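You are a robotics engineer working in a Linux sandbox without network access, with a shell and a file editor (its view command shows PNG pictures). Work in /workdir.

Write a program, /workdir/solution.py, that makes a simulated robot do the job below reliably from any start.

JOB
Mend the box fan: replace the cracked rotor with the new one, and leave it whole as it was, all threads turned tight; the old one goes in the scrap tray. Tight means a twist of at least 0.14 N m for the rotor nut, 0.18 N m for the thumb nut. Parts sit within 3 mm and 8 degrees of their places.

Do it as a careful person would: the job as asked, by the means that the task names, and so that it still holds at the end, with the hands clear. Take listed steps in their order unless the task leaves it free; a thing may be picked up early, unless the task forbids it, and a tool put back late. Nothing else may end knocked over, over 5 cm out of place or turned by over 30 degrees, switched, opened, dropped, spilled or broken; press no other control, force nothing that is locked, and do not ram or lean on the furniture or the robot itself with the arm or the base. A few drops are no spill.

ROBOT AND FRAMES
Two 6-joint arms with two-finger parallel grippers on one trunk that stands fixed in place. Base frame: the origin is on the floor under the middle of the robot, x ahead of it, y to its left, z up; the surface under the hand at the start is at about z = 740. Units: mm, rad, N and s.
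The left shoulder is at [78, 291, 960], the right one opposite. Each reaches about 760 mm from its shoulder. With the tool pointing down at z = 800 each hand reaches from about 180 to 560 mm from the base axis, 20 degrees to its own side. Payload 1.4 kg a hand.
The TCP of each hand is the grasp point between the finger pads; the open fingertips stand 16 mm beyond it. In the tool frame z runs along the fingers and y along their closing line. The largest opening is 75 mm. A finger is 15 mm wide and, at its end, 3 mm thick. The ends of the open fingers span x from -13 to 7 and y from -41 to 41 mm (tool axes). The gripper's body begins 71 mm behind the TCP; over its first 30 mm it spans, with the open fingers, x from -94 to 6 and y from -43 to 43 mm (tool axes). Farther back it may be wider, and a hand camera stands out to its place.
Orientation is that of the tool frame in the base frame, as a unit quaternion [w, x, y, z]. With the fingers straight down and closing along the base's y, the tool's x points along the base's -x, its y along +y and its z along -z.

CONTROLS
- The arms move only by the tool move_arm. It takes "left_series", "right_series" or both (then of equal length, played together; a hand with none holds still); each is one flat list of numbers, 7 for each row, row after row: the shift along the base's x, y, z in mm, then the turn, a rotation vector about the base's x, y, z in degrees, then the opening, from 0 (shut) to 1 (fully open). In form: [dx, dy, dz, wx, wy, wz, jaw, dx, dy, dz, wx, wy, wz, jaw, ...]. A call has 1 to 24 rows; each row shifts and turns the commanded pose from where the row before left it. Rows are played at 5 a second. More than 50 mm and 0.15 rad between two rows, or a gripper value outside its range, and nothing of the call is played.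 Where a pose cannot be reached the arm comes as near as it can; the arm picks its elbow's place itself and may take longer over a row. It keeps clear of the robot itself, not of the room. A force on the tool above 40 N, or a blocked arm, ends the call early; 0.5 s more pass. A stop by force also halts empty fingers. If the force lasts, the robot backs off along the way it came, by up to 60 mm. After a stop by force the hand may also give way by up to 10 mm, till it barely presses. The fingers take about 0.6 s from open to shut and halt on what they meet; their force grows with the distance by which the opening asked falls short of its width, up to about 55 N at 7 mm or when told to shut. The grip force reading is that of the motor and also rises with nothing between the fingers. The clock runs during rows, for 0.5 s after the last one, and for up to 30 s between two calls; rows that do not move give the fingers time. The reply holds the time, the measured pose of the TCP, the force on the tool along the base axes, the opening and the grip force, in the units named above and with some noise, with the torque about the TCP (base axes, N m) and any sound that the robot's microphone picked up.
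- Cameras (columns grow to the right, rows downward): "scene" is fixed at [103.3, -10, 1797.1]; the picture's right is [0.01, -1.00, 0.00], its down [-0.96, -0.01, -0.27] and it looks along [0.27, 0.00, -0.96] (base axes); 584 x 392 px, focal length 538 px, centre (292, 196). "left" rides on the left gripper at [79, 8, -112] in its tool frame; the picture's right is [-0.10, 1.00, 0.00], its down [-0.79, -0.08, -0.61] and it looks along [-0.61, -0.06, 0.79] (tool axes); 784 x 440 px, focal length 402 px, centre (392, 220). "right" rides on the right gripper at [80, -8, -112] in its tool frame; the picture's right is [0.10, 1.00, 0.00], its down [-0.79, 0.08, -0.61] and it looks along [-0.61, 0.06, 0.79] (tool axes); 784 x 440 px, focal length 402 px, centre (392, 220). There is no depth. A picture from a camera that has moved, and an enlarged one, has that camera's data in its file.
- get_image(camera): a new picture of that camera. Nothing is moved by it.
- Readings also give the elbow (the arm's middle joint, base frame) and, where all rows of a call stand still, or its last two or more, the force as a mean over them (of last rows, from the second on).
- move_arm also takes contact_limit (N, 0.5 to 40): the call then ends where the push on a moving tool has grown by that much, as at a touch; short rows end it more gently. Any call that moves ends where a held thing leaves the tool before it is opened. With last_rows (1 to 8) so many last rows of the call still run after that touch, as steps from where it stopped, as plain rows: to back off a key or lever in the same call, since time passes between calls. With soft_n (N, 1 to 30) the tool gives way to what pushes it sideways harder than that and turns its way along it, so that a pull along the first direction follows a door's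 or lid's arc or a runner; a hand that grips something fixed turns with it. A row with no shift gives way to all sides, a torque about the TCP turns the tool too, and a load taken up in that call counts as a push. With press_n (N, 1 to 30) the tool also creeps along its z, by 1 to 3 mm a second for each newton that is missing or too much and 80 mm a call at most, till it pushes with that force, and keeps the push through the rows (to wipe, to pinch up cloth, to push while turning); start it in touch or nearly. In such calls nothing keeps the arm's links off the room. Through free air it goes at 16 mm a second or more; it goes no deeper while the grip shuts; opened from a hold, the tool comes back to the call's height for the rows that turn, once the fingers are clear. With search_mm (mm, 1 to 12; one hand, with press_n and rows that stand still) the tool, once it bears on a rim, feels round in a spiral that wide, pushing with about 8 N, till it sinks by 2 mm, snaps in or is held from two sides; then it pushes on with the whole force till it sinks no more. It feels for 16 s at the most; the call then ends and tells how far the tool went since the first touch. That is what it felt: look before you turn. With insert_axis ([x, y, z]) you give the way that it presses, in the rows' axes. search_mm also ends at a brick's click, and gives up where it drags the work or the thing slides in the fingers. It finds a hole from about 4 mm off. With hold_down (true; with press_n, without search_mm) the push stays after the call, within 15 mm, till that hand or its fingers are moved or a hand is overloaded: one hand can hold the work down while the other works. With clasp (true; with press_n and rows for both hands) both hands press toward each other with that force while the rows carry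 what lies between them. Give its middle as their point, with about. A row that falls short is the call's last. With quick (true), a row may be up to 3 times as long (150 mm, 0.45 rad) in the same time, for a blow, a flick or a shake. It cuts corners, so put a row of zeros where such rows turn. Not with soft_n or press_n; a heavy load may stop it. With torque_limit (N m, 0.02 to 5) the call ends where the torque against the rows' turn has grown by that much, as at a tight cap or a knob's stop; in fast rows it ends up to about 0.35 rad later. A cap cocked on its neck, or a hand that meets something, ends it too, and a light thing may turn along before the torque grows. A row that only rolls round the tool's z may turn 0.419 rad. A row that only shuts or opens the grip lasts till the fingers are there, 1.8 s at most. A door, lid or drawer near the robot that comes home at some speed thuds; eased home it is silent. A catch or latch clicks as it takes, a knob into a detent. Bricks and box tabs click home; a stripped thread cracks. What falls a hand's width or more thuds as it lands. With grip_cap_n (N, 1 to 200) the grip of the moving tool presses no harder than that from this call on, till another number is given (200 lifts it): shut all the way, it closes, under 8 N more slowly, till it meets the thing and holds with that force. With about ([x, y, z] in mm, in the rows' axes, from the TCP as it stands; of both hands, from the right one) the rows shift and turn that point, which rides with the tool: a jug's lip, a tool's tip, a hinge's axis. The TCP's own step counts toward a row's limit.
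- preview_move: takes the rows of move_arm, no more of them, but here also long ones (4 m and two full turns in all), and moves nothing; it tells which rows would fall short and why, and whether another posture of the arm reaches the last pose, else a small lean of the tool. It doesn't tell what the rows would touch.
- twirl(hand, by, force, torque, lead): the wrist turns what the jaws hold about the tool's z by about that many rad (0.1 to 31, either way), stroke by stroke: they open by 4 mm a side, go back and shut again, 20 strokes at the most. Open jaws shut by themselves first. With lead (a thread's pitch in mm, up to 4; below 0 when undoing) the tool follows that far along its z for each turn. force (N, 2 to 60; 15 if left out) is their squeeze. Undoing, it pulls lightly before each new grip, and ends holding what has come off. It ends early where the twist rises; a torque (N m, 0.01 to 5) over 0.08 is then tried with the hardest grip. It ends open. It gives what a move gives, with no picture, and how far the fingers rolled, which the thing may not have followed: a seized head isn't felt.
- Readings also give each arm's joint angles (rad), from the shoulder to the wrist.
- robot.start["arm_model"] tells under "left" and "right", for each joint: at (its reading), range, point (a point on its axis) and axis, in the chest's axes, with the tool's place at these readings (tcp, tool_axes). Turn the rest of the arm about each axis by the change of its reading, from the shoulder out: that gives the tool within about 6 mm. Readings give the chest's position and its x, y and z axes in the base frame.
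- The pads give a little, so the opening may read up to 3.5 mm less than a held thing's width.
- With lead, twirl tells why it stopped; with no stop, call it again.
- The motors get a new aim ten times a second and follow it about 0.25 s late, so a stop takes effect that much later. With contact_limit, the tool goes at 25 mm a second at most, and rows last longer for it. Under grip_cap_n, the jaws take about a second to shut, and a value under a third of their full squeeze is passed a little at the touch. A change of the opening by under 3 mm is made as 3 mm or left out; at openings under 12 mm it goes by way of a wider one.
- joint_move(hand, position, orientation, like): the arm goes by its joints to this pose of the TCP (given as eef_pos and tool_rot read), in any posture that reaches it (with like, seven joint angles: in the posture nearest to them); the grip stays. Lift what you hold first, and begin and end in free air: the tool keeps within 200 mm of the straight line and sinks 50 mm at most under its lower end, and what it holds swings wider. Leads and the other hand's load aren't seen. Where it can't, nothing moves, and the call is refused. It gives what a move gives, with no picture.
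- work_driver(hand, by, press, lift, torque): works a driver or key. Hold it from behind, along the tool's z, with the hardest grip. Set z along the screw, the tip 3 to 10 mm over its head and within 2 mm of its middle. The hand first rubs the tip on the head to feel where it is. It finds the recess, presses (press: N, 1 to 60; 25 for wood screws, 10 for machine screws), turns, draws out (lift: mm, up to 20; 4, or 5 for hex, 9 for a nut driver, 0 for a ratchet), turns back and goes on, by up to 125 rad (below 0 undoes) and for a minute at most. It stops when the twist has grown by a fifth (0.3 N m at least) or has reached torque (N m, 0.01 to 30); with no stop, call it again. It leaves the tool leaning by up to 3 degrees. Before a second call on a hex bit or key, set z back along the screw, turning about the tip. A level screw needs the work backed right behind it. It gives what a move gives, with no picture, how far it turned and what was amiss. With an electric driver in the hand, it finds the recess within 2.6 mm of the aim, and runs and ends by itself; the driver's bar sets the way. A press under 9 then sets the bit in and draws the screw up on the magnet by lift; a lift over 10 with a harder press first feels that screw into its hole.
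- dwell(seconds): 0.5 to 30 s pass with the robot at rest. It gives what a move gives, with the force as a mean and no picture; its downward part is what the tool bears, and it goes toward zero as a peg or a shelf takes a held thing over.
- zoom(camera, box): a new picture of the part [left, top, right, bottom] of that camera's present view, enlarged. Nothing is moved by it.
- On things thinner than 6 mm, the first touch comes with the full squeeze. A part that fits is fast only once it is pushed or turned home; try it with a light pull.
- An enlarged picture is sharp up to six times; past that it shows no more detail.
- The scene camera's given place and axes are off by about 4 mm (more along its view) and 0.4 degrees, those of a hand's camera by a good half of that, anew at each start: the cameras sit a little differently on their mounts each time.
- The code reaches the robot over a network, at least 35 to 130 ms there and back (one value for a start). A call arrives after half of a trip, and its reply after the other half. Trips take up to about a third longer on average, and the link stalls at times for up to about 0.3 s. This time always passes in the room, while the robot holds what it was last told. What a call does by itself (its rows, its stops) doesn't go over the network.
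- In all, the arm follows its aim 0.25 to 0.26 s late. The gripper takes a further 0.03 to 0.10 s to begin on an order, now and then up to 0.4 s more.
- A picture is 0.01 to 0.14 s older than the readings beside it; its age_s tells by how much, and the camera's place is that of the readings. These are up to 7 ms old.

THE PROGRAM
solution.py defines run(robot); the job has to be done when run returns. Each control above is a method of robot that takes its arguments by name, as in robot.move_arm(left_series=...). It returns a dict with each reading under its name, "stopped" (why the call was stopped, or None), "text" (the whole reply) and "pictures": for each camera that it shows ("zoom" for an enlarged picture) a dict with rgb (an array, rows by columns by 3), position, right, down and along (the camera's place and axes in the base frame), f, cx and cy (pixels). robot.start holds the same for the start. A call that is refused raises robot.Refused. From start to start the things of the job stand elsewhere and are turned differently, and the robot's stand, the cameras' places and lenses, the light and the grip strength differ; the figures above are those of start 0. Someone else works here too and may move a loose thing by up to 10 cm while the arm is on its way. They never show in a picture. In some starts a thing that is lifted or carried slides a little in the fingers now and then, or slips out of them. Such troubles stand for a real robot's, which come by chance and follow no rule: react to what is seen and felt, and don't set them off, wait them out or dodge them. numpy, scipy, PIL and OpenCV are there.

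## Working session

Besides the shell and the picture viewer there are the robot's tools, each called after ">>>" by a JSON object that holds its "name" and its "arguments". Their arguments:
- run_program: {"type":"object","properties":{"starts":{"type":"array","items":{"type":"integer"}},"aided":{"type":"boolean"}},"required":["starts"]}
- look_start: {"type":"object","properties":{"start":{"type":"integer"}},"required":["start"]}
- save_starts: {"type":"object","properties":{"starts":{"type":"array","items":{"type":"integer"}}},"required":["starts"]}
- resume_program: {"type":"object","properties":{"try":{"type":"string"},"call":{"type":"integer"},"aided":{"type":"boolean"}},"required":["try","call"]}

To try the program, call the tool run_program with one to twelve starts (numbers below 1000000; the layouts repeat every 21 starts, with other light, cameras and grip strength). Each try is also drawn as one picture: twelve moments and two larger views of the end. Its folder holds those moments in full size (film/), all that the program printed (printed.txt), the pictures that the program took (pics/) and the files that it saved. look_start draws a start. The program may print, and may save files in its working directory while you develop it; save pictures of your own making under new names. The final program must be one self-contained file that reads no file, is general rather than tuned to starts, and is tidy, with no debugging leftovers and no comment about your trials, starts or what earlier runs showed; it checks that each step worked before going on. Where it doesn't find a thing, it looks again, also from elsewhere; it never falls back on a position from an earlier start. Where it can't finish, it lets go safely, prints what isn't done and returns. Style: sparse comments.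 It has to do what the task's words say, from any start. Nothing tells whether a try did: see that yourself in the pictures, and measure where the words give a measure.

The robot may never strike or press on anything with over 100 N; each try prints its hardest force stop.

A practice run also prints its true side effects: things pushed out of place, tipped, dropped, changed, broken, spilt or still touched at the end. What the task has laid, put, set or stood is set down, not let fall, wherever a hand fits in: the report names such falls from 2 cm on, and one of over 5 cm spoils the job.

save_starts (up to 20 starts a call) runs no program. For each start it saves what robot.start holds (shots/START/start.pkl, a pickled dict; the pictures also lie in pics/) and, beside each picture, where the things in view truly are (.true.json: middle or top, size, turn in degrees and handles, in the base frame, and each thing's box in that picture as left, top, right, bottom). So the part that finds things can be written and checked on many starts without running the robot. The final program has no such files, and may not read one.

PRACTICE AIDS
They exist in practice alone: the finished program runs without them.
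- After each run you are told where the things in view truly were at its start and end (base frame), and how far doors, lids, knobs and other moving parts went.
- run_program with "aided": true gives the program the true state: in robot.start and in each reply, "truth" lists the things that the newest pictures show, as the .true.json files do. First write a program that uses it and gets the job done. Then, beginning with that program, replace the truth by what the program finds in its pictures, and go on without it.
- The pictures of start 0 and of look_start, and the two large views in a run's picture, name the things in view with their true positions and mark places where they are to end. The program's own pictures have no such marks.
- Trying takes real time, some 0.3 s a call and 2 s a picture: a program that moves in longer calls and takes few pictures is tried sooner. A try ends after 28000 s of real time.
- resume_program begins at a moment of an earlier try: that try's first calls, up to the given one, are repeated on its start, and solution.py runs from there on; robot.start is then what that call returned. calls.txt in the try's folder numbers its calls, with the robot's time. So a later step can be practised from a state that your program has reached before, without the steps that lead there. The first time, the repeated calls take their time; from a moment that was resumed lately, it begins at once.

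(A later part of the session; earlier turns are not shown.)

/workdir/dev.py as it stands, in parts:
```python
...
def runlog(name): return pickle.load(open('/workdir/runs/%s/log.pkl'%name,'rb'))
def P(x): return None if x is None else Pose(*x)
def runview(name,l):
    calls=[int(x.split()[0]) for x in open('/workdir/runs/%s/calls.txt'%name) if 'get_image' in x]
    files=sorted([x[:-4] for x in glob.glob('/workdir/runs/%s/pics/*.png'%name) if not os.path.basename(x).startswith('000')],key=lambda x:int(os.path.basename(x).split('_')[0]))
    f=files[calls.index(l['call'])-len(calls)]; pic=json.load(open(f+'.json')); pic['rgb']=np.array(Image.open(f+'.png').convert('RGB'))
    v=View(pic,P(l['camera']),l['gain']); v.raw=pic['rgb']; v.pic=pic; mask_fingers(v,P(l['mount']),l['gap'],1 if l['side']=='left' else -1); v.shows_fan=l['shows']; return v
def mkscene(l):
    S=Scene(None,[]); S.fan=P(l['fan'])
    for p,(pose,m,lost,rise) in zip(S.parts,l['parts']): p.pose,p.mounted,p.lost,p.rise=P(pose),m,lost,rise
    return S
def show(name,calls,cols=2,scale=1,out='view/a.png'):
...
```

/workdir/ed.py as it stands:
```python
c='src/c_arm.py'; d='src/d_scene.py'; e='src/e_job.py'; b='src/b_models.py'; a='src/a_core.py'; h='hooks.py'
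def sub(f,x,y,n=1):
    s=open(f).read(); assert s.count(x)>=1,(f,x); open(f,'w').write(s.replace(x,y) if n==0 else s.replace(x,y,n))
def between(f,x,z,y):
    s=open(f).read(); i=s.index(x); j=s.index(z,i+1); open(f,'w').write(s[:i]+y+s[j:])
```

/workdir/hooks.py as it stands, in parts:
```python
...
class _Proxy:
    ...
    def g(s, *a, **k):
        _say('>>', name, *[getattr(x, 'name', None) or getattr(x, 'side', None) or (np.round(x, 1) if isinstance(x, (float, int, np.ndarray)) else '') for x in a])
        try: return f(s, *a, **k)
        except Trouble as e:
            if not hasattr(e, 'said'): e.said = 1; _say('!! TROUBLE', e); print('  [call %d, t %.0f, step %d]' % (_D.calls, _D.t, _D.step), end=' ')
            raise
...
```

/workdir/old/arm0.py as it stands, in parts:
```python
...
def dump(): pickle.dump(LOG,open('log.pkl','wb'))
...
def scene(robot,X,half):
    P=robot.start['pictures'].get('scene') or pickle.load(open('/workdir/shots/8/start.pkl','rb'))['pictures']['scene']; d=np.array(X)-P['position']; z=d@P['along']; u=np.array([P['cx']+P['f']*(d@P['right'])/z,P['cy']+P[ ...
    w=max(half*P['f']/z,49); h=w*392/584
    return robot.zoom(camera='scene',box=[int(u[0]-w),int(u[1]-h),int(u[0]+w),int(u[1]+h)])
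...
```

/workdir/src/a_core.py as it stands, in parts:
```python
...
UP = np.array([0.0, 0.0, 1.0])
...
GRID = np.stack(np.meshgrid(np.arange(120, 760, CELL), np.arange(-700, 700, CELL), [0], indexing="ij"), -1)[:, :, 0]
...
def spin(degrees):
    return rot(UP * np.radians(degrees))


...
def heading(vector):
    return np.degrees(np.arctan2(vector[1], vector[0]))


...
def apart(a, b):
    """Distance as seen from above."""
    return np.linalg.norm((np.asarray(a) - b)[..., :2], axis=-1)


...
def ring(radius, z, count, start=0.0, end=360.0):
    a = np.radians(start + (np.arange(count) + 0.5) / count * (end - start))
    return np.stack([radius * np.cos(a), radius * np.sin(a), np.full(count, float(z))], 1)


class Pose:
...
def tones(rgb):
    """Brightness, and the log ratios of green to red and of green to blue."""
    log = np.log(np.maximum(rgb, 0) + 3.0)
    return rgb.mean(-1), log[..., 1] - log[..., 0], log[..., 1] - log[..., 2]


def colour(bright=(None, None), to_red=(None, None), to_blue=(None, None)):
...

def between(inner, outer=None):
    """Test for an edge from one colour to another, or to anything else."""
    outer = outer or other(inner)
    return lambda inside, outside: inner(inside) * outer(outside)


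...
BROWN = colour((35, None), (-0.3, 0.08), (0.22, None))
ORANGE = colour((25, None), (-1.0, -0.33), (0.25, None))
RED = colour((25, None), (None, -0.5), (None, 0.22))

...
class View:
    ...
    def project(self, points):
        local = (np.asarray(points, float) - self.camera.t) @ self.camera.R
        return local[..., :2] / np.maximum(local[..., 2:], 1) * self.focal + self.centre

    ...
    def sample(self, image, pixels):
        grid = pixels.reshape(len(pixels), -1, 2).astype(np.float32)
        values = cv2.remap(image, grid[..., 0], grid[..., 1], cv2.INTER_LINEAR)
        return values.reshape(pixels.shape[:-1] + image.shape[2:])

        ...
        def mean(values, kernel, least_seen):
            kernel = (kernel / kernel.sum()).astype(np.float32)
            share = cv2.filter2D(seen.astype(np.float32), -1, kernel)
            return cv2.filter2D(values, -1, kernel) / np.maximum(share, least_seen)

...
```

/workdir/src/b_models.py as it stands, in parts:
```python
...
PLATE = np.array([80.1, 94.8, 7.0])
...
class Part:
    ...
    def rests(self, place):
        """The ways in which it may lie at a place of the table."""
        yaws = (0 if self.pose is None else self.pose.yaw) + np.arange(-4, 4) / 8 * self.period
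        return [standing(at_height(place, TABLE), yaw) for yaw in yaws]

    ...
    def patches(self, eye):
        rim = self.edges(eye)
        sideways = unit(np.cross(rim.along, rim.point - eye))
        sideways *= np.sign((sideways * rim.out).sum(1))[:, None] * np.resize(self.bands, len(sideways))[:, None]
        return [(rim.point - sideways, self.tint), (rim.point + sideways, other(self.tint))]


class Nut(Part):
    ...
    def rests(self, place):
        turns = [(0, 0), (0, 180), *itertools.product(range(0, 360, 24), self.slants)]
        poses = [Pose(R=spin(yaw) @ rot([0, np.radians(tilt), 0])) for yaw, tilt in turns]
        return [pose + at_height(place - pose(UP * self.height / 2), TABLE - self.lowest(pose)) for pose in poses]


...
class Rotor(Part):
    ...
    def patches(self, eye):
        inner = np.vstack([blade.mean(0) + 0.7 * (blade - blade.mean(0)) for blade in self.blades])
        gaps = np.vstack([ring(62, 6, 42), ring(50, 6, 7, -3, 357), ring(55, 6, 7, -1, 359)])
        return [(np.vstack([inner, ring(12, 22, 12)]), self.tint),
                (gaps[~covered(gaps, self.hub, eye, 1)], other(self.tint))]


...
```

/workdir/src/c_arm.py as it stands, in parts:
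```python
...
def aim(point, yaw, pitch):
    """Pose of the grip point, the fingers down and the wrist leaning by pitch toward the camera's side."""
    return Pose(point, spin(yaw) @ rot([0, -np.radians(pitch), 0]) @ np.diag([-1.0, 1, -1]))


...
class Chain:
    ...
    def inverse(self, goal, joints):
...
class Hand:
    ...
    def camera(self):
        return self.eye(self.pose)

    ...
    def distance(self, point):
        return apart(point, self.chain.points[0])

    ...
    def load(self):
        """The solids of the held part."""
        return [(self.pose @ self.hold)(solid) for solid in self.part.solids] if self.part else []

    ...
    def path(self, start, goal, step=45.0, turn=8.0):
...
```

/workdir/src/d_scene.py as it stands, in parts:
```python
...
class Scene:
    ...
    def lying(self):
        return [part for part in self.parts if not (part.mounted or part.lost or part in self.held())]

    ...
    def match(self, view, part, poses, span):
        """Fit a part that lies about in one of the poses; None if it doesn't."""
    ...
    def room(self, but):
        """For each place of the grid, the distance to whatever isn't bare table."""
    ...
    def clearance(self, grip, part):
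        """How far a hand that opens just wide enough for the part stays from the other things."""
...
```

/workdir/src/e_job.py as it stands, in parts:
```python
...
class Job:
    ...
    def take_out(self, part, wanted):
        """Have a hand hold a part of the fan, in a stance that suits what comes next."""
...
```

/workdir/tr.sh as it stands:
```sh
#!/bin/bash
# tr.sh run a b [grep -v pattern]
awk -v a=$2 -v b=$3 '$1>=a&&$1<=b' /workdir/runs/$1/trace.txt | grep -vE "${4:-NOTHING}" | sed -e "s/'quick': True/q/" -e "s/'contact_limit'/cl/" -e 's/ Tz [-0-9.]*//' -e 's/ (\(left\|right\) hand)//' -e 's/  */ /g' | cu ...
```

View /workdir/runs/030_start12/film.png

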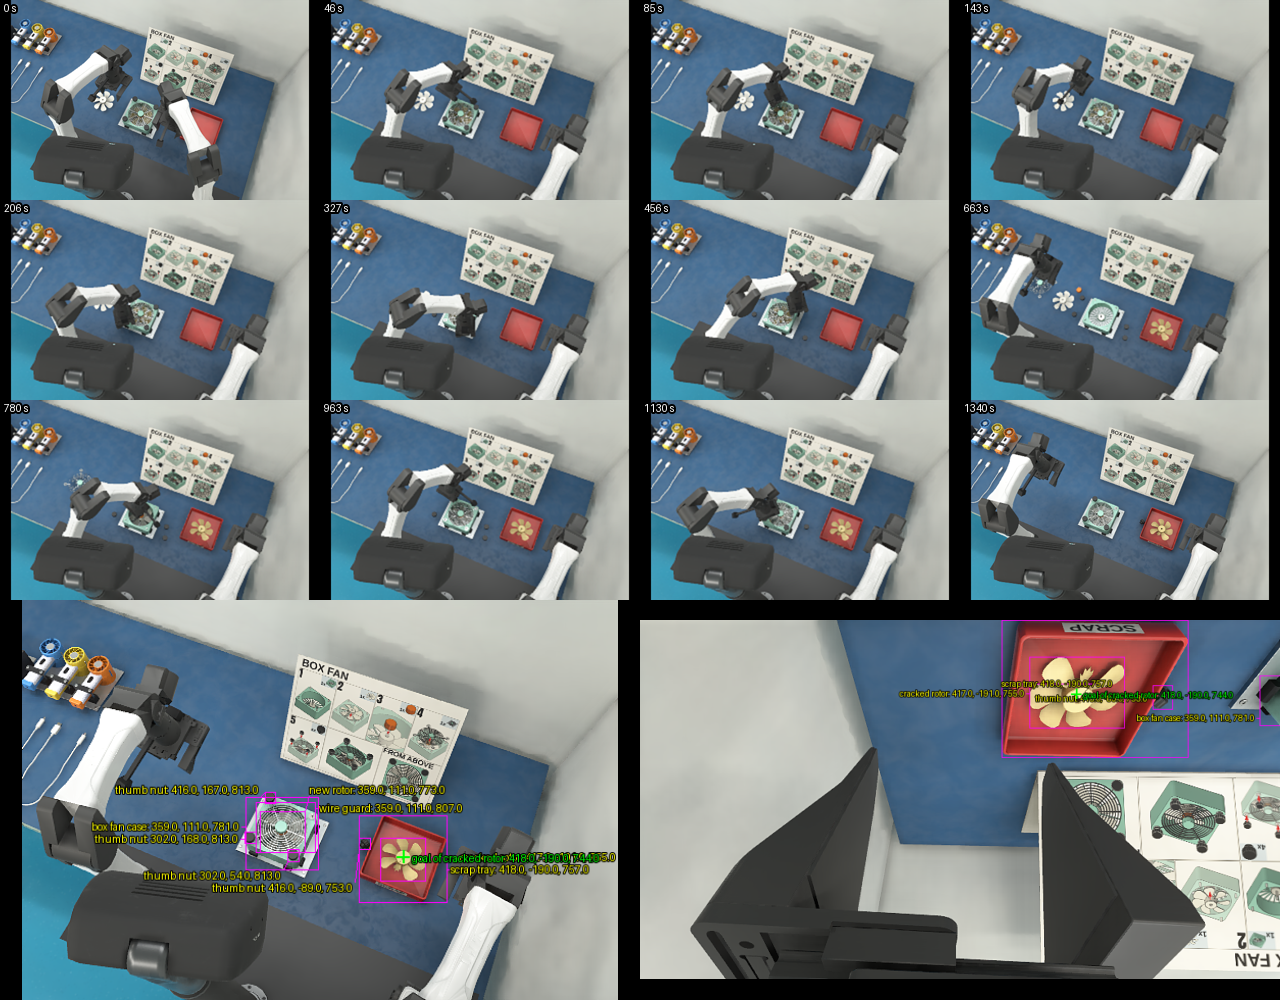

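```bash
cd /workdir && W=230 ./tr.sh 030_start12 765 812 'mv '; echo; W=230 ./tr.sh 030_start54 405 470 'mv '
```

```text
 765 1216.0 look l at [-57.1 57.3 76.5] yaw 77 True 89/93 innov [-0.2 -0.2 -0. ] [ 0.1 -0.1 0. ]
 765 1216.0 gauge 0.4 count 0.11 69/71 true (array([-57., 58., 73.]), -34.0, 0)
 769 1222.7 look l at [-57.6 57.9 77.1] yaw 77 True 87/90 innov [-0.4 0.3 -0.3] [ 0.1 -0. -0.2]
 769 1222.7 gauge -0.0 count 0.00 64/67 true (array([-57., 57., 73.]), -110.0, 0)
 771 1227.5 ==== step 14 put_on thumb nut real 1393
 771 1227.5 >> put_on thumb nut
 771 1227.5 >> pick thumb nut right 15 40.5
 776 1234.4 look r at [ 2.2 -137.5 69.7] yaw 40 True 166/189 innov [-0.5 0.3 0.2] [ 0. -0. 0.3]
 776 1234.4 follow False 0/66 0/64 thumb nut at [ 2.6 -135.7 1. ] yaw -52.4 tilt 0.0 | est-true [-54.4 64.3 -2. ] yaw 61.0 tilt 90
 776 1234.4 !! TROUBLE the thumb nut is not where it was
 776 1234.4 >> recover
 781 1239.6 >> put_on thumb nut
 781 1239.6 >> search thumb nut
 785 1242.5 look r at [ -29.6 -160.7 167.1] yaw 41 True 192/206 innov [-0.4 -0.4 -0.6] [-0.1 0.1 -0. ]
 785 1242.5 >> examine [ 61.9 -199.3 14. ]
 788 1245.7 look r at [ 31.9 -133.5 121.6] yaw -61 False 0/0 innov [-0. 0.5 -0.1] [-0.2 -0.1 -0.3]
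 791 1248.0 look r at [ -4.7 -172.7 120.6] yaw -16 True 69/72 innov [-1.8 1.1 -1. ] [0. 0.3 0.3]
 794 1250.1 look r at [ -7.1 -210.5 120.9] yaw 14 True 122/124 innov [-0.2 -0.8 -0.6] [-0.1 0.1 0. ]
 794 1250.1 examine True thumb nut at [ 46.3 -196.4 13.5] yaw 159.9 tilt 90.0 | est-true [-1.8 -1. 0.5] yaw 61.0 tilt 90 head -22
 794 1250.1 !! TROUBLE the thumb nut is out of reach
 794 1250.1 >> recover
 798 1261.7 >> put_on thumb nut
 798 1261.7 >> search thumb nut
 798 1261.7 >> examine [ 55.2 -201. 13.5]
 802 1265.0 look r at [ 25.8 -137.7 122.4] yaw -60 False 0/0 innov [-0.1 0.8 0.3] [ 0. 0. -0.]
 805 1267.4 look r at [ -11.6 -174.8 119.4] yaw -15 True 73/77 innov [-1.5 0.6 -0.9] [0. 0.1 0.4]
 808 1269.5 look r at [ -13.7 -212.7 121.9] yaw 15 True 127/130 innov [-0.4 -0.1 -0.4] [-0. 0. 0.2]
 808 1269.5 examine True thumb nut at [ 48.9 -194.2 12.8] yaw 135.4 tilt 90.0 | est-true [ 0.6 0.9 -0.3] yaw 61.0 tilt 90 head -24
 808 1269.5 !! TROUBLE the thumb nut is out of reach
 808 1269.5 >> recover
 812 1280.2 >> put_on thumb nut
 812 1280.2 >> search thumb nut
 812 1280.2 >> examine [ 57.6 -199.1 12.7]

 407 687.0 look l at [-0.2 0.5 81.2] yaw -31 True 198/222 innov [-0.1 0.1 -0.1] [ 0. -0.1 0. ]
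 407 687.0 inspect True 104/198 40/191 104/198 hold [0.4 0.2 0.1] [0.1 0.1] new rotor at [ 0.2 0.4 59.5] yaw -33.3 tilt 0.1 | est-true [0.2 0.4 0.5] yaw 78.0 tilt 0
 410 691.5 look l at [-0.2 0.5 44.5] yaw -31 True 201/231 innov [ 0.3 -0.3 0.4] [-0. -0.1 0.1]
 410 691.5 inspect True 118/198 49/189 119/198 hold [ 1.1 0.1 -0.3] [0.8 0.3] new rotor at [ 0.4 0.1 22.4] yaw -33.3 tilt 0.8 | est-true [0.6 0. 0.4] yaw 78.0 tilt 1
 411 693.2 let go new rotor [ 0. 0. 22.]
 411 693.2 ==== step 9 put_on rotor nut real 839
 411 693.2 >> put_on rotor nut
 411 693.2 >> pick rotor nut left 15 -0.4
 415 697.5 look l at [100.8 175.4 63.8] yaw -0 True 36/43 innov [1.1 0.5 0. ] [-0. 0.1 0.2]
 415 697.5 follow False 0/74 0/74 rotor nut at [ 97.7 175.1 1.8] yaw 25.4 tilt 0.0 | est-true [-35.3 61.1 2.3] yaw -46.0 tilt 0
 415 697.5 !! TROUBLE the rotor nut is not where it was
 415 697.5 >> recover
 420 702.2 >> put_on rotor nut
 420 702.2 >> search rotor nut
 424 705.0 look l at [ 56.8 178.5 168.2] yaw -0 True 133/141 innov [-2.2 -0.4 1.1] [-0.2 -0. 0.3]
 424 705.0 >> examine [128.8 117.5 8. ]
 427 708.0 look l at [143.9 186.4 124.1] yaw -98 True 231/247 innov [ 1.7 0.3 -0.5] [-0. -0.1 0.1]
 430 710.8 look l at [ 59.3 131.8 122.4] yaw -8 True 133/141 innov [-0.8 0.8 -0.2] [-0.1 0.1 0.1]
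 433 713.7 look l at [113.6 49.2 122.9] yaw 82 True 71/80 innov [ 1.2 -0.2 0.6] [ 0. -0.1 -0. ]
 433 713.7 examine False rotor nut at [ 97.7 175.1 1.8] yaw 25.4 tilt 0.0 | est-true [-35.3 61.1 2.3] yaw -46.0 tilt 0 head 0
 436 721.3 look l at [-10.4 187.9 171.2] yaw -0 True 234/256 innov [ 0.1 0.7 -0.4] [-0. 0.1 0. ]
 439 724.2 look l at [139.7 171.1 170.2] yaw -1 False 4/13 innov [-0.6 0.1 -0.3] [0.1 0.1 0. ]
 444 729.1 look l at [-31.7 10.1 200.1] yaw -15 True 237/322 236/322 237/322 innov [ 0.7 0.4 -0.5] [ 0. -0.1 -0.1]
 447 733.1 look l at [-22.1 217.7 201.6] yaw 0 True 295/329 innov [0.2 0.3 0.3] [-0.2 -0.2 0.3]
 450 735.4 look l at [ 45.9 241.4 200.3] yaw 15 True 69/76 innov [-1.4 -0.8 -0.3] [-0. 0.1 -0. ]
 453 737.9 look l at [ 39.5 132.1 217.2] yaw -35 True 259/283 innov [-0.4 -1. 0. ] [ 0.1 0. -0.3]
 457 742.1 look r at [ -51.6 -228.3 200.5] yaw 15 True 275/284 innov [0.9 0.6 0.3] [ 0.1 -0.3 -0.1]
 460 745.1 look r at [ -81.6 -437.3 200. ] yaw -0 False 15/22 innov [ 0.1 -0.2 -0.1] [0.1 0. 0. ]
 463 747.4 look r at [ -12.3 -475.1 201.4] yaw -15 False 0/0 innov [0.3 0.1 0.1] [ 0. -0. 0.]
 466 749.8 look r at [ -6.3 -364.5 221.6] yaw 35 True 297/309 innov [-1.1 1.2 0.5] [ 0.2 -0. 0.1]
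 466 749.8 !! TROUBLE the rotor nut is nowhere to be seen
 466 749.8 >> recover
 470 753.5 >> put_on rotor nut
 470 753.5 >> search rotor nut
```

```bash
cd /workdir && cat dev.py && cat replay.py && python -c "
from dev import *
show('030_start54',[415,424,427,430,433,436],2,1)"
```

```text
import sys,pickle,glob,json,os
import numpy as np,cv2
from PIL import Image
for _f in ('a_core','b_models','c_arm','d_scene','e_job'):
    if os.path.exists('/workdir/src/%s.py'%_f): exec(compile(open('/workdir/src/%s.py'%_f).read(),'/workdir/src/%s.py'%_f,'exec'))
np.set_printoptions(precision=2,suppress=True,linewidth=170)
def save(ims,out='view/a.png',cols=2,scale=1):
    ims=[cv2.resize(i,None,fx=scale,fy=scale,interpolation=cv2.INTER_AREA if scale<1 else cv2.INTER_CUBIC) if scale!=1 else i for i in ims]
    h=max(i.shape[0] for i in ims);w=max(i.shape[1] for i in ims)
    W=np.zeros((h*((len(ims)+cols-1)//cols),w*cols,3),np.uint8)
    for k,i in enumerate(ims): W[(k//cols)*h:(k//cols)*h+i.shape[0],(k%cols)*w:(k%cols)*w+i.shape[1]]=i
    Image.fromarray(W).save(out)
def dots(im,uv,col,sc=1,r=1):
    for u in np.atleast_2d(uv):
        if np.all(np.abs(u)<1e4): cv2.circle(im,(int(((u[0]+.5)*sc-.5)*16),int(((u[1]+.5)*sc-.5)*16)),int(r*16),col,-1,cv2.LINE_AA,4)
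def big(rgb,sc): return cv2.resize(rgb,None,fx=sc,fy=sc,interpolation=cv2.INTER_CUBIC)
def oldlog(n): return pickle.load(open(glob.glob('/workdir/runs/%s*/log.pkl'%n)[0],'rb'))
def oldview(l):
    v=View(l['pic'],Pose(l['vp'],l['vR']),l['gain']); v.raw=l['pic']['rgb']
    if 'mask_fingers' in globals(): mask_fingers(v,Pose(*l['mount']),l['open'],1 if l['side']=='left' else -1)
    v.tool=v.camera@Pose(*l['mount']).inverse()
    return v
def overlay(v,model,pose,sc=1,crop=None):
    im=big(v.raw,sc); E=model(pose.inverse()(v.camera.t)); uv=v.project(pose(E.point)); vis=v.sample(v.clear,uv)>0.99
    goal,n,s=find_edges(v,E,pose,2); ok=(s>7)&(np.linalg.norm(goal-uv,axis=1)<1)
    dots(im,uv[vis&~ok],(255,0,0),sc,1); dots(im,uv[vis&ok],(0,255,0),sc,1)
    if crop:
        c=(v.project(pose(E.point.mean(0)))*sc).astype(int); im=np.pad(im,((crop,crop),(crop,crop),(0,0))); c=np.clip(c,0,[v.raw.shape[1]*sc,v.raw.shape[0]*sc]); im=im[c[1]:c[1]+2*crop,c[0]:c[0]+2*crop]
    return im
def runlog(name): return pickle.load(open('/workdir/runs/%s/log.pkl'%name,'rb'))
def P(x): return None if x is None else Pose(*x)
def runview(name,l):
    calls=[int(x.split()[0]) for x in open('/workdir/runs/%s/calls.txt'%name) if 'get_image' in x]
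    files=sorted([x[:-4] for x in glob.glob('/workdir/runs/%s/pics/*.png'%name) if not os.path.basename(x).startswith('000')],key=lambda x:int(os.path.basename(x).split('_')[0]))
    f=files[calls.index(l['call'])-len(calls)]; pic=json.load(open(f+'.json')); pic['rgb']=np.array(Image.open(f+'.png').convert('RGB'))
    v=View(pic,P(l['camera']),l['gain']); v.raw=pic['rgb']; v.pic=pic; mask_fingers(v,P(l['mount']),l['gap'],1 if l['side']=='left' else -1); v.shows_fan=l['shows']; return v
def mkscene(l):
    S=Scene(None,[]); S.fan=P(l['fan'])
    for p,(pose,m,lost,rise) in zip(S.parts,l['parts']): p.pose,p.mounted,p.lost,p.rise=P(pose),m,lost,rise
    return S
def show(name,calls,cols=2,scale=1,out='view/a.png'):
    L={l['call']:l for l in runlog(name)}; ims=[]
    for c in calls:
        l=L[c]; v=runview(name,l); S=mkscene(l)
        v.raw=overlay(v,S.fan_model,S.fan)
        for k in ('locate','inspect'):
            if k in l and l[k][1] is not None: v.raw=overlay(v,S.parts[l[k][0]].edges,P(l[k][1]))
        cv2.putText(v.raw,str(c),(5,20),0,0.7,(255,255,0),2); ims.append(v.raw)
    save(ims,out,cols,scale); return ims
"""replay.py NAME [first last]: run Scene.look (+gauge/inspect) again on the logged pictures"""
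from dev import *
import time
class Rb:
    def __init__(s,name):
        s.name=name; s.start=pickle.load(open('runs/%s/state_0.pkl'%name,'rb'))['start']
        calls=[int(x.split()[0]) for x in open('runs/%s/calls.txt'%name) if 'get_image' in x]
        files=sorted([x[:-4] for x in glob.glob('runs/%s/pics/*.png'%name) if not os.path.basename(x).startswith('000')],key=lambda x:int(os.path.basename(x).split('_')[0]))
        s.files=dict(zip(calls[::-1],files[::-1]))
    def pic(s,call):
        f=s.files[call]; pic=json.load(open(f+'.json')); pic['rgb']=np.array(Image.open(f+'.png').convert('RGB')); return pic
    def get_image(s,camera): return {'pictures':{camera:s.pic(s.call)}}
    def dwell(s,seconds): return None
FITS=[]
_F0=Fit.__init__
def _f(s,*a,**k): _F0(s,*a,**k); FITS.append(s)
Fit.__init__=_f
def true_of(l,S,part,case):
    name={'guard':'wire guard'}.get(part.name,part.name)
    T=[t for t in l['truth'] if t['name']==name and 'centre' in t]
    if not T or case is None: return None
    mid=S.fan.inverse()(part.pose(UP*part.height/2))
    return min((np.array(t['centre'])-case-[0,0,TABLE] for t in T),key=lambda c:np.linalg.norm(c-mid))
def replay(name,first=0,last=1e9,fast_before=True):
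    r=Rb(name); J=Job(r); S=J.scene; case=None
    for h in J.hands: h.read=lambda reply:None
    for l in runlog(name):
        if l['call']>last: break
        h=J.hands[l['side']=='right']; r.call=l['call']
        for t in l['truth']:
            if t['name']=='box fan case': case=np.array(t['centre'])*[1,1,0]
        h.reading,h.joints,h.gap,h.mount=P(l['reading']),l['joints'],l['gap'],P(l['mount'])
        S.fan=P(l['fan'])
        for x in J.hands: x.drift.pivot=S.fan.t; x.part=None
        for p,(pose,m,lost,rise) in zip(S.parts,l['parts']): p.pose,p.mounted,p.lost,p.rise=P(pose),m,lost,rise
        if l['part'] is not None: h.part,h.hold=S.parts[l['part']],P(l['hold'])
        if l['call']<first:
            h.drift.advance(h.reading,h.joints); h.gain=l['gain']
            if l['shows']: h.drift.learn(h.reading,h.joints,P(l['pose']),spread([.3]*3,[.1]*3))
            continue
        del FITS[:]; before=h.pose; t=time.time(); v=S.look(h); v.raw=r.pic(l['call'])['rgb']; v.dt=time.time()-t
        v.fits=list(FITS); v.innov=before.step_to(h.pose,before.t); v.case=case
        yield l,J,S,h,v
if __name__=='__main__':
  tag=sys.argv[1]
  for name in sys.argv[2:]:
    out=[]
    for l,J,S,h,v in replay(name):
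        f=getattr(v,'fit',None) or v.fits[0]
        o=dict(call=l['call'],side=l['side'],shows=v.shows_fan,old=l['shows'],good=f.good,vis=f.visible,n=len(v.fits),dt=v.dt,innov=v.innov,gain=v.gain,held=h.part and h.part.name,diff=h.pose.t-P(l['pose']).t,at=S.fan.inverse()(h.pose.t))
        if 'gauge' in l:
            nut=S.parts[l['gauge'][0]]; o['gauge']=(S.gauge(v,nut),nut.rise,true_of(l,S,nut,v.case),nut.name,FITS[-1].share)
        if 'inspect' in l and h.part:
            ok=S.inspect(v,h); t=true_of(l,S,h.part,v.case)
            o['inspect']=(ok,FITS[-1].share,None if t is None else S.fan.inverse()(h.part.pose(UP*h.part.height/2))-t)
        out.append(o)
    pickle.dump(out,open('/tmp/rep_%s_%s.pkl'%(tag,name),'wb'))
```

View /workdir/view/a.png

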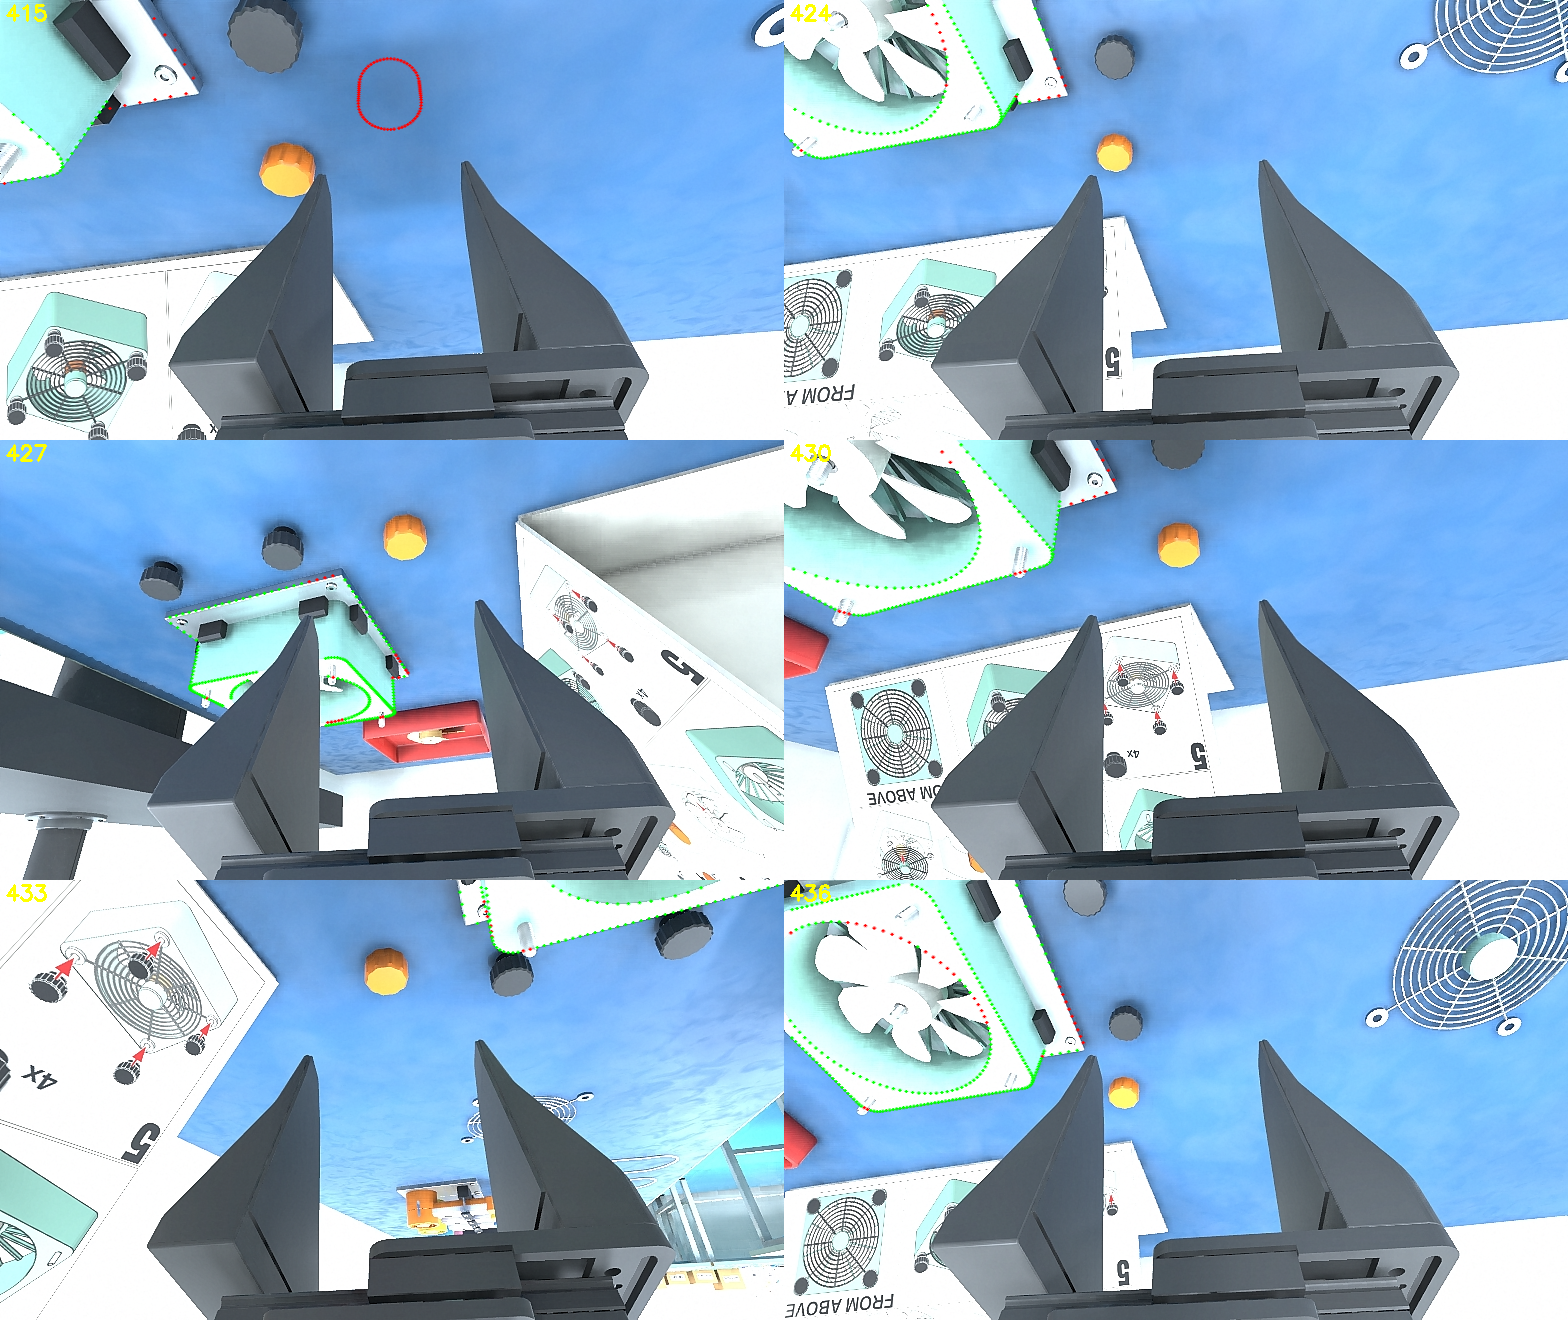

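```bash
cd /workdir && cat > t22.py <<'EOF'
from dev import *
out={}
for name in sorted(os.path.basename(x) for x in glob.glob('runs/029_*')+glob.glob('runs/030_*')):
    L=runlog(name); acc={'o':[],'b':[],'r':[]}; gains={}
    for l in L:
        S=mkscene(l); gains[l['side']]=l['gain']
        k=l['inspect'][0] if 'inspect' in l and l['inspect'][2] else l['locate'][0] if 'locate' in l and l['locate'][2] else None
        if k not in (5,6,8): continue
        pose=P((l['inspect'] if 'inspect' in l else l['locate'])[1]); v=runview(name,l); eye=pose.inverse()(v.camera.t); h=heading(eye)
        if k==5: pts=np.vstack([ring(10,15,24),ring(13.6,10,12,h-60,h+60),ring(13.6,4,12,h-60,h+60)]); key='o'
        elif k==6: pts=np.vstack([S.old_rotor.patches(eye)[0][0]]); key='b'
        else: pts=S.tray.patches(eye)[0][0]; key='r'
        uv=v.project(pose(pts)); ok=v.sample(v.clear,uv)>0.99
        if ok.any(): acc[key].append(v.sample(v.rgb,uv)[ok])
    s=name+' g '+' '.join('%.2f'%(1/g.mean()) for g in gains.values())
    for key,test in (('o',ORANGE),('b',BROWN),('r',RED)):
        if acc[key]:
            a=np.vstack(acc[key]); b,tr,tb=tones(a); out[name,key]=a
            s+=' | %s tr %s tb %s ok %.2f'%(key,np.percentile(tr,[10,50,90]),np.percentile(tb,[10,50,90]),(test(a)>.5).mean())
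    print(s)
pickle.dump(out,open('/tmp/cols.pkl','wb'))
EOF
python t22.py
```

```text
029_start13 g 0.86 0.81 | o tr [-0.64 -0.55 -0.39] tb [0.32 0.77 1.01] ok 0.98 | b tr [-0.12 -0.1  -0.08] tb [0.2  0.37 0.39] ok 0.89 | r tr [-1.42 -0.97 -0.6 ] tb [-0.04  0.06  0.14] ok 0.90
029_start14 g 0.86 0.84
029_start16 g 1.01 0.92 | o tr [-0.66 -0.54 -0.37] tb [0.29 0.66 0.92] ok 0.91 | b tr [-0.12 -0.1  -0.06] tb [0.16 0.36 0.4 ] ok 0.88 | r tr [-1.36 -1.06 -0.56] tb [-0.18  0.05  0.13] ok 0.90
029_start17 g 0.87 1.00 | o tr [-0.61 -0.55 -0.44] tb [0.38 0.67 0.93] ok 0.99 | b tr [-0.1  -0.08 -0.05] tb [0.25 0.36 0.4 ] ok 0.89 | r tr [-1.34 -0.98 -0.08] tb [-0.13  0.06  0.14] ok 0.88
029_start2 g 0.87 1.01 | o tr [-0.66 -0.55 -0.41] tb [0.33 0.59 0.97] ok 0.95 | b tr [-0.11 -0.07 -0.04] tb [0.18 0.37 0.4 ] ok 0.88 | r tr [-1.34 -0.97 -0.04] tb [-0.06  0.07  0.32] ok 0.78
029_start25 g 1.07 1.04 | o tr [-0.6  -0.53 -0.4 ] tb [0.31 0.69 0.93] ok 0.96 | b tr [-0.1  -0.08 -0.05] tb [0.16 0.36 0.39] ok 0.88 | r tr [-1.28 -0.9  -0.07] tb [-0.02  0.07  0.37] ok 0.71
029_start30 g 1.30 0.99 | o tr [-0.63 -0.51 -0.35] tb [0.28 0.65 0.89] ok 0.91 | b tr [-0.11 -0.08 -0.06] tb [0.16 0.36 0.39] ok 0.88 | r tr [-1.35 -0.96 -0.5 ] tb [-0.19  0.06  0.15] ok 0.89
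029_start32 g 1.04 1.52 | o tr [-0.6  -0.56 -0.48] tb [0.45 0.73 0.98] ok 1.00 | b tr [-0.09 -0.06 -0.03] tb [0.13 0.33 0.37] ok 0.83 | r tr [-1.28 -0.96 -0.17] tb [-0.08  0.06  0.12] ok 0.89
029_start33 g 0.89 1.04 | o tr [-0.61 -0.56 -0.47] tb [0.47 0.75 1.01] ok 1.00 | b tr [-0.1  -0.07 -0.04] tb [0.17 0.36 0.39] ok 0.89 | r tr [-1.3  -0.95 -0.22] tb [-0.08  0.06  0.16] ok 0.85
029_start54 g 1.71 0.78 | o tr [-0.53 -0.44 -0.3 ] tb [0.41 0.65 0.86] ok 0.81 | b tr [-0.1  -0.08 -0.05] tb [0.14 0.36 0.39] ok 0.89 | r tr [-1.25 -0.93 -0.64] tb [-0.08  0.06  0.11] ok 0.94
029_start6 g 1.02 1.02 | o tr [-0.6  -0.5  -0.36] tb [0.3  0.62 0.94] ok 0.94 | b tr [-0.09 -0.07 -0.05] tb [0.18 0.36 0.39] ok 0.89 | r tr [-1.46 -1.   -0.57] tb [-0.01  0.09  0.2 ] ok 0.88
029_start7 g 0.92 0.82 | o tr [-0.66 -0.58 -0.45] tb [0.37 0.76 0.99] ok 1.00 | b tr [-0.12 -0.09 -0.07] tb [0.19 0.37 0.4 ] ok 0.89 | r tr [-1.39 -0.99 -0.09] tb [-0.07  0.06  0.16] ok 0.86
030_start12 g 0.96 1.11 | o tr [-0.63 -0.56 -0.47] tb [0.49 0.82 1.1 ] ok 1.00 | b tr [-0.09 -0.06 -0.02] tb [0.15 0.35 0.39] ok 0.89 | r tr [-1.26 -0.93 -0.21] tb [-0.03  0.07  0.15] ok 0.88
030_start14 g 0.79 0.90 | o tr [-0.66 -0.59 -0.48] tb [0.46 0.78 1.07] ok 1.00 | b tr [-0.1  -0.08 -0.06] tb [0.17 0.37 0.4 ] ok 0.89 | r tr [-1.35 -1.02 -0.26] tb [-0.03  0.08  0.2 ] ok 0.84
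030_start18 g 0.85 0.88 | o tr [-0.6  -0.54 -0.41] tb [0.34 0.72 0.98] ok 0.97 | b tr [-0.1  -0.08 -0.06] tb [0.21 0.38 0.4 ] ok 0.89 | r tr [-1.34 -0.96 -0.11] tb [-0.05  0.06  0.17] ok 0.84
030_start19 g 0.87 1.12 | o tr [-0.62 -0.54 -0.39] tb [0.31 0.59 0.89] ok 0.94 | b tr [-0.12 -0.09 -0.07] tb [0.18 0.37 0.41] ok 0.88 | r tr [-1.38 -0.98 -0.4 ] tb [-0.09  0.08  0.2 ] ok 0.83
030_start20 g 1.19 0.98 | o tr [-0.61 -0.55 -0.48] tb [0.49 0.8  1.06] ok 1.00 | b tr [-0.09 -0.06 -0.03] tb [0.27 0.36 0.39] ok 0.88 | r tr [-1.24 -0.93 -0.04] tb [-0.02  0.08  0.18] ok 0.81
030_start24 g 0.87 0.88 | o tr [-0.64 -0.58 -0.47] tb [0.44 0.77 1.02] ok 1.00 | b tr [-0.1  -0.08 -0.05] tb [0.17 0.37 0.4 ] ok 0.89 | r tr [-1.28 -0.99 -0.11] tb [-0.05  0.07  0.18] ok 0.84
030_start29 g 0.84 0.68 | o tr [-0.64 -0.59 -0.47] tb [0.43 0.76 0.97] ok 1.00 | b tr [-0.13 -0.11 -0.09] tb [0.17 0.39 0.42] ok 0.88 | r tr [-1.47 -1.04 -0.13] tb [-0.08  0.07  0.17] ok 0.85
030_start31 g 1.13 1.16 | o tr [-0.59 -0.55 -0.43] tb [0.39 0.74 0.97] ok 0.97 | b tr [-0.09 -0.06 -0.03] tb [0.18 0.35 0.39] ok 0.89 | r tr [-1.21 -0.94  0.  ] tb [-0.14  0.06  0.14] ok 0.85
030_start33 g 0.96 1.21 | o tr [-0.61 -0.56 -0.45] tb [0.43 0.74 1.02] ok 1.00 | b tr [-0.09 -0.07 -0.05] tb [0.16 0.36 0.39] ok 0.89 | r tr [-1.27 -0.92 -0.27] tb [-0.08  0.06  0.14] ok 0.87
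030_start54 g 1.60 0.82 | o tr [-0.55 -0.44 -0.35] tb [0.37 0.61 0.86] ok 0.96 | b tr [-0.1  -0.07 -0.04] tb [0.14 0.36 0.39] ok 0.89 | r tr [-1.3  -0.96 -0.2 ] tb [-0.05  0.05  0.12] ok 0.88
030_start55 g 0.67 0.67 | o tr [-0.79 -0.56 -0.41] tb [0.34 0.63 1.05] ok 0.96 | b tr [-0.13 -0.09 -0.07] tb [0.15 0.37 0.4 ] ok 0.89 | r tr [-1.36 -1.04 -0.06] tb [-0.12  0.05  0.17] ok 0.83
030_start9 g 0.91 0.79 | o tr [-0.67 -0.56 -0.39] tb [0.34 0.75 1.12] ok 0.99 | b tr [-0.13 -0.1  -0.07] tb [0.18 0.38 0.41] ok 0.88 | r tr [-1.28 -0.99 -0.09] tb [-0.09  0.08  0.18] ok 0.81
```

```bash
cd /workdir && python - <<'EOF'
from ed import *
sub(a,'''ORANGE = colour((25, None), (-1.0, -0.33), (0.25, None))
''','''ORANGE = either(colour((25, None), (-1.0, -0.3), (0.25, None)), colour((60, None), (-1.0, 0.2), (0.52, None)))
''')
sub(a,'''def between(inner, outer=None):''','''def either(first, second):
    return lambda rgb: np.maximum(first(rgb), second(rgb))


def between(inner, outer=None):''')
EOF
cat > t23.py <<'EOF'
from dev import *
name='030_start54'; L={l['call']:l for l in runlog(name)}
S=mkscene(L[424]); nut=S.rotor_nut; nut.lost=True
views=[runview(name,L[c]) for c in (427,430,433)]
place=S.fan([128.8,117.5,8])
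for v in views:
    p=v.sample(v.rgb,v.project(S.fan([[133,114,15],[133,114,15]])))[0]; print(p,np.round(tones(p),2), v.gain)
guesses = [[fit for view in views if (fit := S.match(view, nut, [rest], 24))] for rest in nut.rests(place)]
scores = [sum(fit.share - 0.4 + 0.03 * (fit.pose.tilt < 30) for fit in fits) for fits in guesses]
print(np.round(scores,2))
for f in guesses[np.argmax(scores)]: print(f.good,f.visible,S.fan.inverse()(f.pose.t),f.pose.tilt)
EOF
python t23.py
```

```text
[161.73 142.7   62.9 ] [122.44  -0.12   0.79] [0.63 0.6  0.56]
[153.64 130.92  53.84] [112.8   -0.16   0.86] [0.6  0.57 0.53]
[137.25 123.73  59.84] [106.94  -0.1    0.7 ] [0.54 0.53 0.52]
[1.88 1.8  0.26 0.   0.   0.66 0.54 0.   0.15 0.21 0.15 0.   0.48 0.65 0.17 0.   0.25]
76 76 [134.4  113.62   0.39] 0.03879696778013314
76 76 [134.34 113.08  -0.09] 0.017184814679070036
75 76 [134.12 112.02   0.2 ] 0.029653906345952552
```

```bash
cd /workdir && cat > t24.py <<'EOF'
"""Monte Carlo: a parked part is moved by up to 10 cm; is there a way to pick it?"""
from dev import *
import collections
def restore(name,step):
    for f in glob.glob('runs/%s/state_*.pkl'%name):
        st=pickle.load(open(f,'rb'))
        if st['step']==step: break
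    else: return None
    class R: start=st['start']; Refused=KeyError
    J=Job(R); objs=[J.scene,*J.scene.parts,*J.hands,*[h.drift for h in J.hands]]
    def dec(x):
        if isinstance(x,tuple) and x and isinstance(x[0],str): return Pose(x[1],x[2]) if x[0]=='@pose' else J.scene.parts[x[1]]
        return x
    for o,d in zip(objs,pickle.loads(st['state'])): o.__dict__.update({k:dec(v) for k,v in d.items()})
    return J
class Picked(Exception): pass
def free(S,part):
    pts=part.pose(np.vstack(part.solids)); l=np.abs(S.fan.inverse()(pts))
    if ((l[:,0]<PLATE[0]+1)&(l[:,1]<PLATE[1]+1)).any() or np.abs(S.fan.inverse()(part.pose.t))[:2].max()<90: return False
    for e in S.lying():
        if e is S.tray:
            if (np.abs(e.pose.inverse()(pts)[:,:2]).max(1)<e.half+1).any(): return False
        elif e is not part and e is not S.old_rotor and (apart(pts,e.pose.t)<e.radius+1).any(): return False
    return pts[:,0].min()>215
if __name__=='__main__':
  rng=np.random.default_rng(int(sys.argv[1])); res=collections.defaultdict(list)
  for name in sys.argv[2:]:
    J=restore(name,8)
    if not J: continue
    S=J.scene
    def pick(part,hand,pitch,yaw): raise Picked(hand.side,pitch,yaw,S.clearance(aim(part.handle,yaw,pitch),part))
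    J.pick=pick; S.search=lambda p:None
    for part in S.parts[:6]+[S.new_rotor]:
        home=part.pose
        for k in range(6):
            while True:
                place=home.t+spin(rng.uniform(0,360))[:,0]*rng.uniform(40,100)
                rests=part.rests(place); part.pose=rests[0] if k%2==0 or not part.travel else rests[rng.integers(2,len(rests))]
                if free(S,part): break
            part.toppled=part.pose.tilt>30
            stances=J.stances(S.fan(part.seat)+UP*part.grip)
            try: J.take_out(part,lambda *s: s in stances)
            except Picked as e: res[part.name,part.toppled].append(e.args[3]); 
            except Trouble as e:
                res[part.name,part.toppled].append(None); print(name,part.name,part.toppled,'at',part.pose.t,'fan',S.fan.inverse()(part.pose.t),'d',[round(h.distance(part.pose.t)) for h in J.hands],'room %.0f'%S.room(part)[np.unravel_index(apart(GRID,part.pose.t).argmin(),GRID.shape[:2])],flush=True)
        part.pose,part.toppled=home,False
  for k,v in res.items(): print(k,len(v),'none',sum(x is None for x in v),'neg',np.round([x for x in v if x is not None and x<1],1))
EOF
export OMP_NUM_THREADS=1; (python t24.py 1 030_start14 030_start33 030_start55 030_start29 030_start31 030_start18 > /tmp/a.txt &  python t24.py 2 030_start9 030_start12 030_start19 030_start20 030_start24 029_start6 > /tmp/b.txt; wait); cat /tmp/a.txt /tmp/b.txt
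```

```text
030_start14 thumb nut False at [ 390.44 -135.68  740.  ] fan [ -12.96 -201.99    0.  ] d [547, 369] room 18
030_start33 thumb nut True at [258.05 177.34 747.1 ] fan [-105.66   74.55    7.1 ] d [233, 517] room 12
030_start33 thumb nut False at [279.81  26.8  740.  ] fan [-97.07 -77.31   0.  ] d [350, 394] room 18
030_start29 thumb nut False at [ 370.38 -292.16  740.  ] fan [   2.17 -197.95    0.  ] d [669, 311] room 18
030_start31 thumb nut True at [ 332.59 -184.05  752.65] fan [ -16.33 -192.97   12.65] d [555, 297] room 22
030_start18 thumb nut True at [ 512.76 -303.19  747.1 ] fan [  57.45 -204.2     7.1 ] d [754, 453] room 15
('thumb nut', np.False_) 72 none 3 neg []
('thumb nut', np.True_) 72 none 3 neg []
('guard', np.False_) 36 none 0 neg []
('rotor nut', np.False_) 18 none 0 neg []
('rotor nut', np.True_) 18 none 0 neg []
('new rotor', np.False_) 36 none 0 neg []
030_start12 thumb nut False at [266.15 160.86 740.  ] fan [-97.06  59.18   0.  ] d [249, 505] room 20
030_start19 thumb nut False at [ 387.31 -140.96  740.  ] fan [  38.72 -200.93    0.  ] d [549, 364] room 18
030_start19 rotor nut True at [460.99  95.31 753.55] fan [106.91  36.98  13.55] d [450, 563] room 14
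029_start6 thumb nut True at [ 458.33 -148.91  752.65] fan [113.98 -95.24  12.65] d [600, 426] room 18
029_start6 rotor nut True at [439.61 -82.84 753.55] fan [ 90.48 -30.71  13.55] d [539, 437] room 2
('thumb nut', np.False_) 72 none 2 neg []
('thumb nut', np.True_) 72 none 1 neg []
('guard', np.False_) 36 none 0 neg []
('rotor nut', np.False_) 18 none 0 neg []
('rotor nut', np.True_) 18 none 2 neg []
('new rotor', np.False_) 36 none 0 neg []
```

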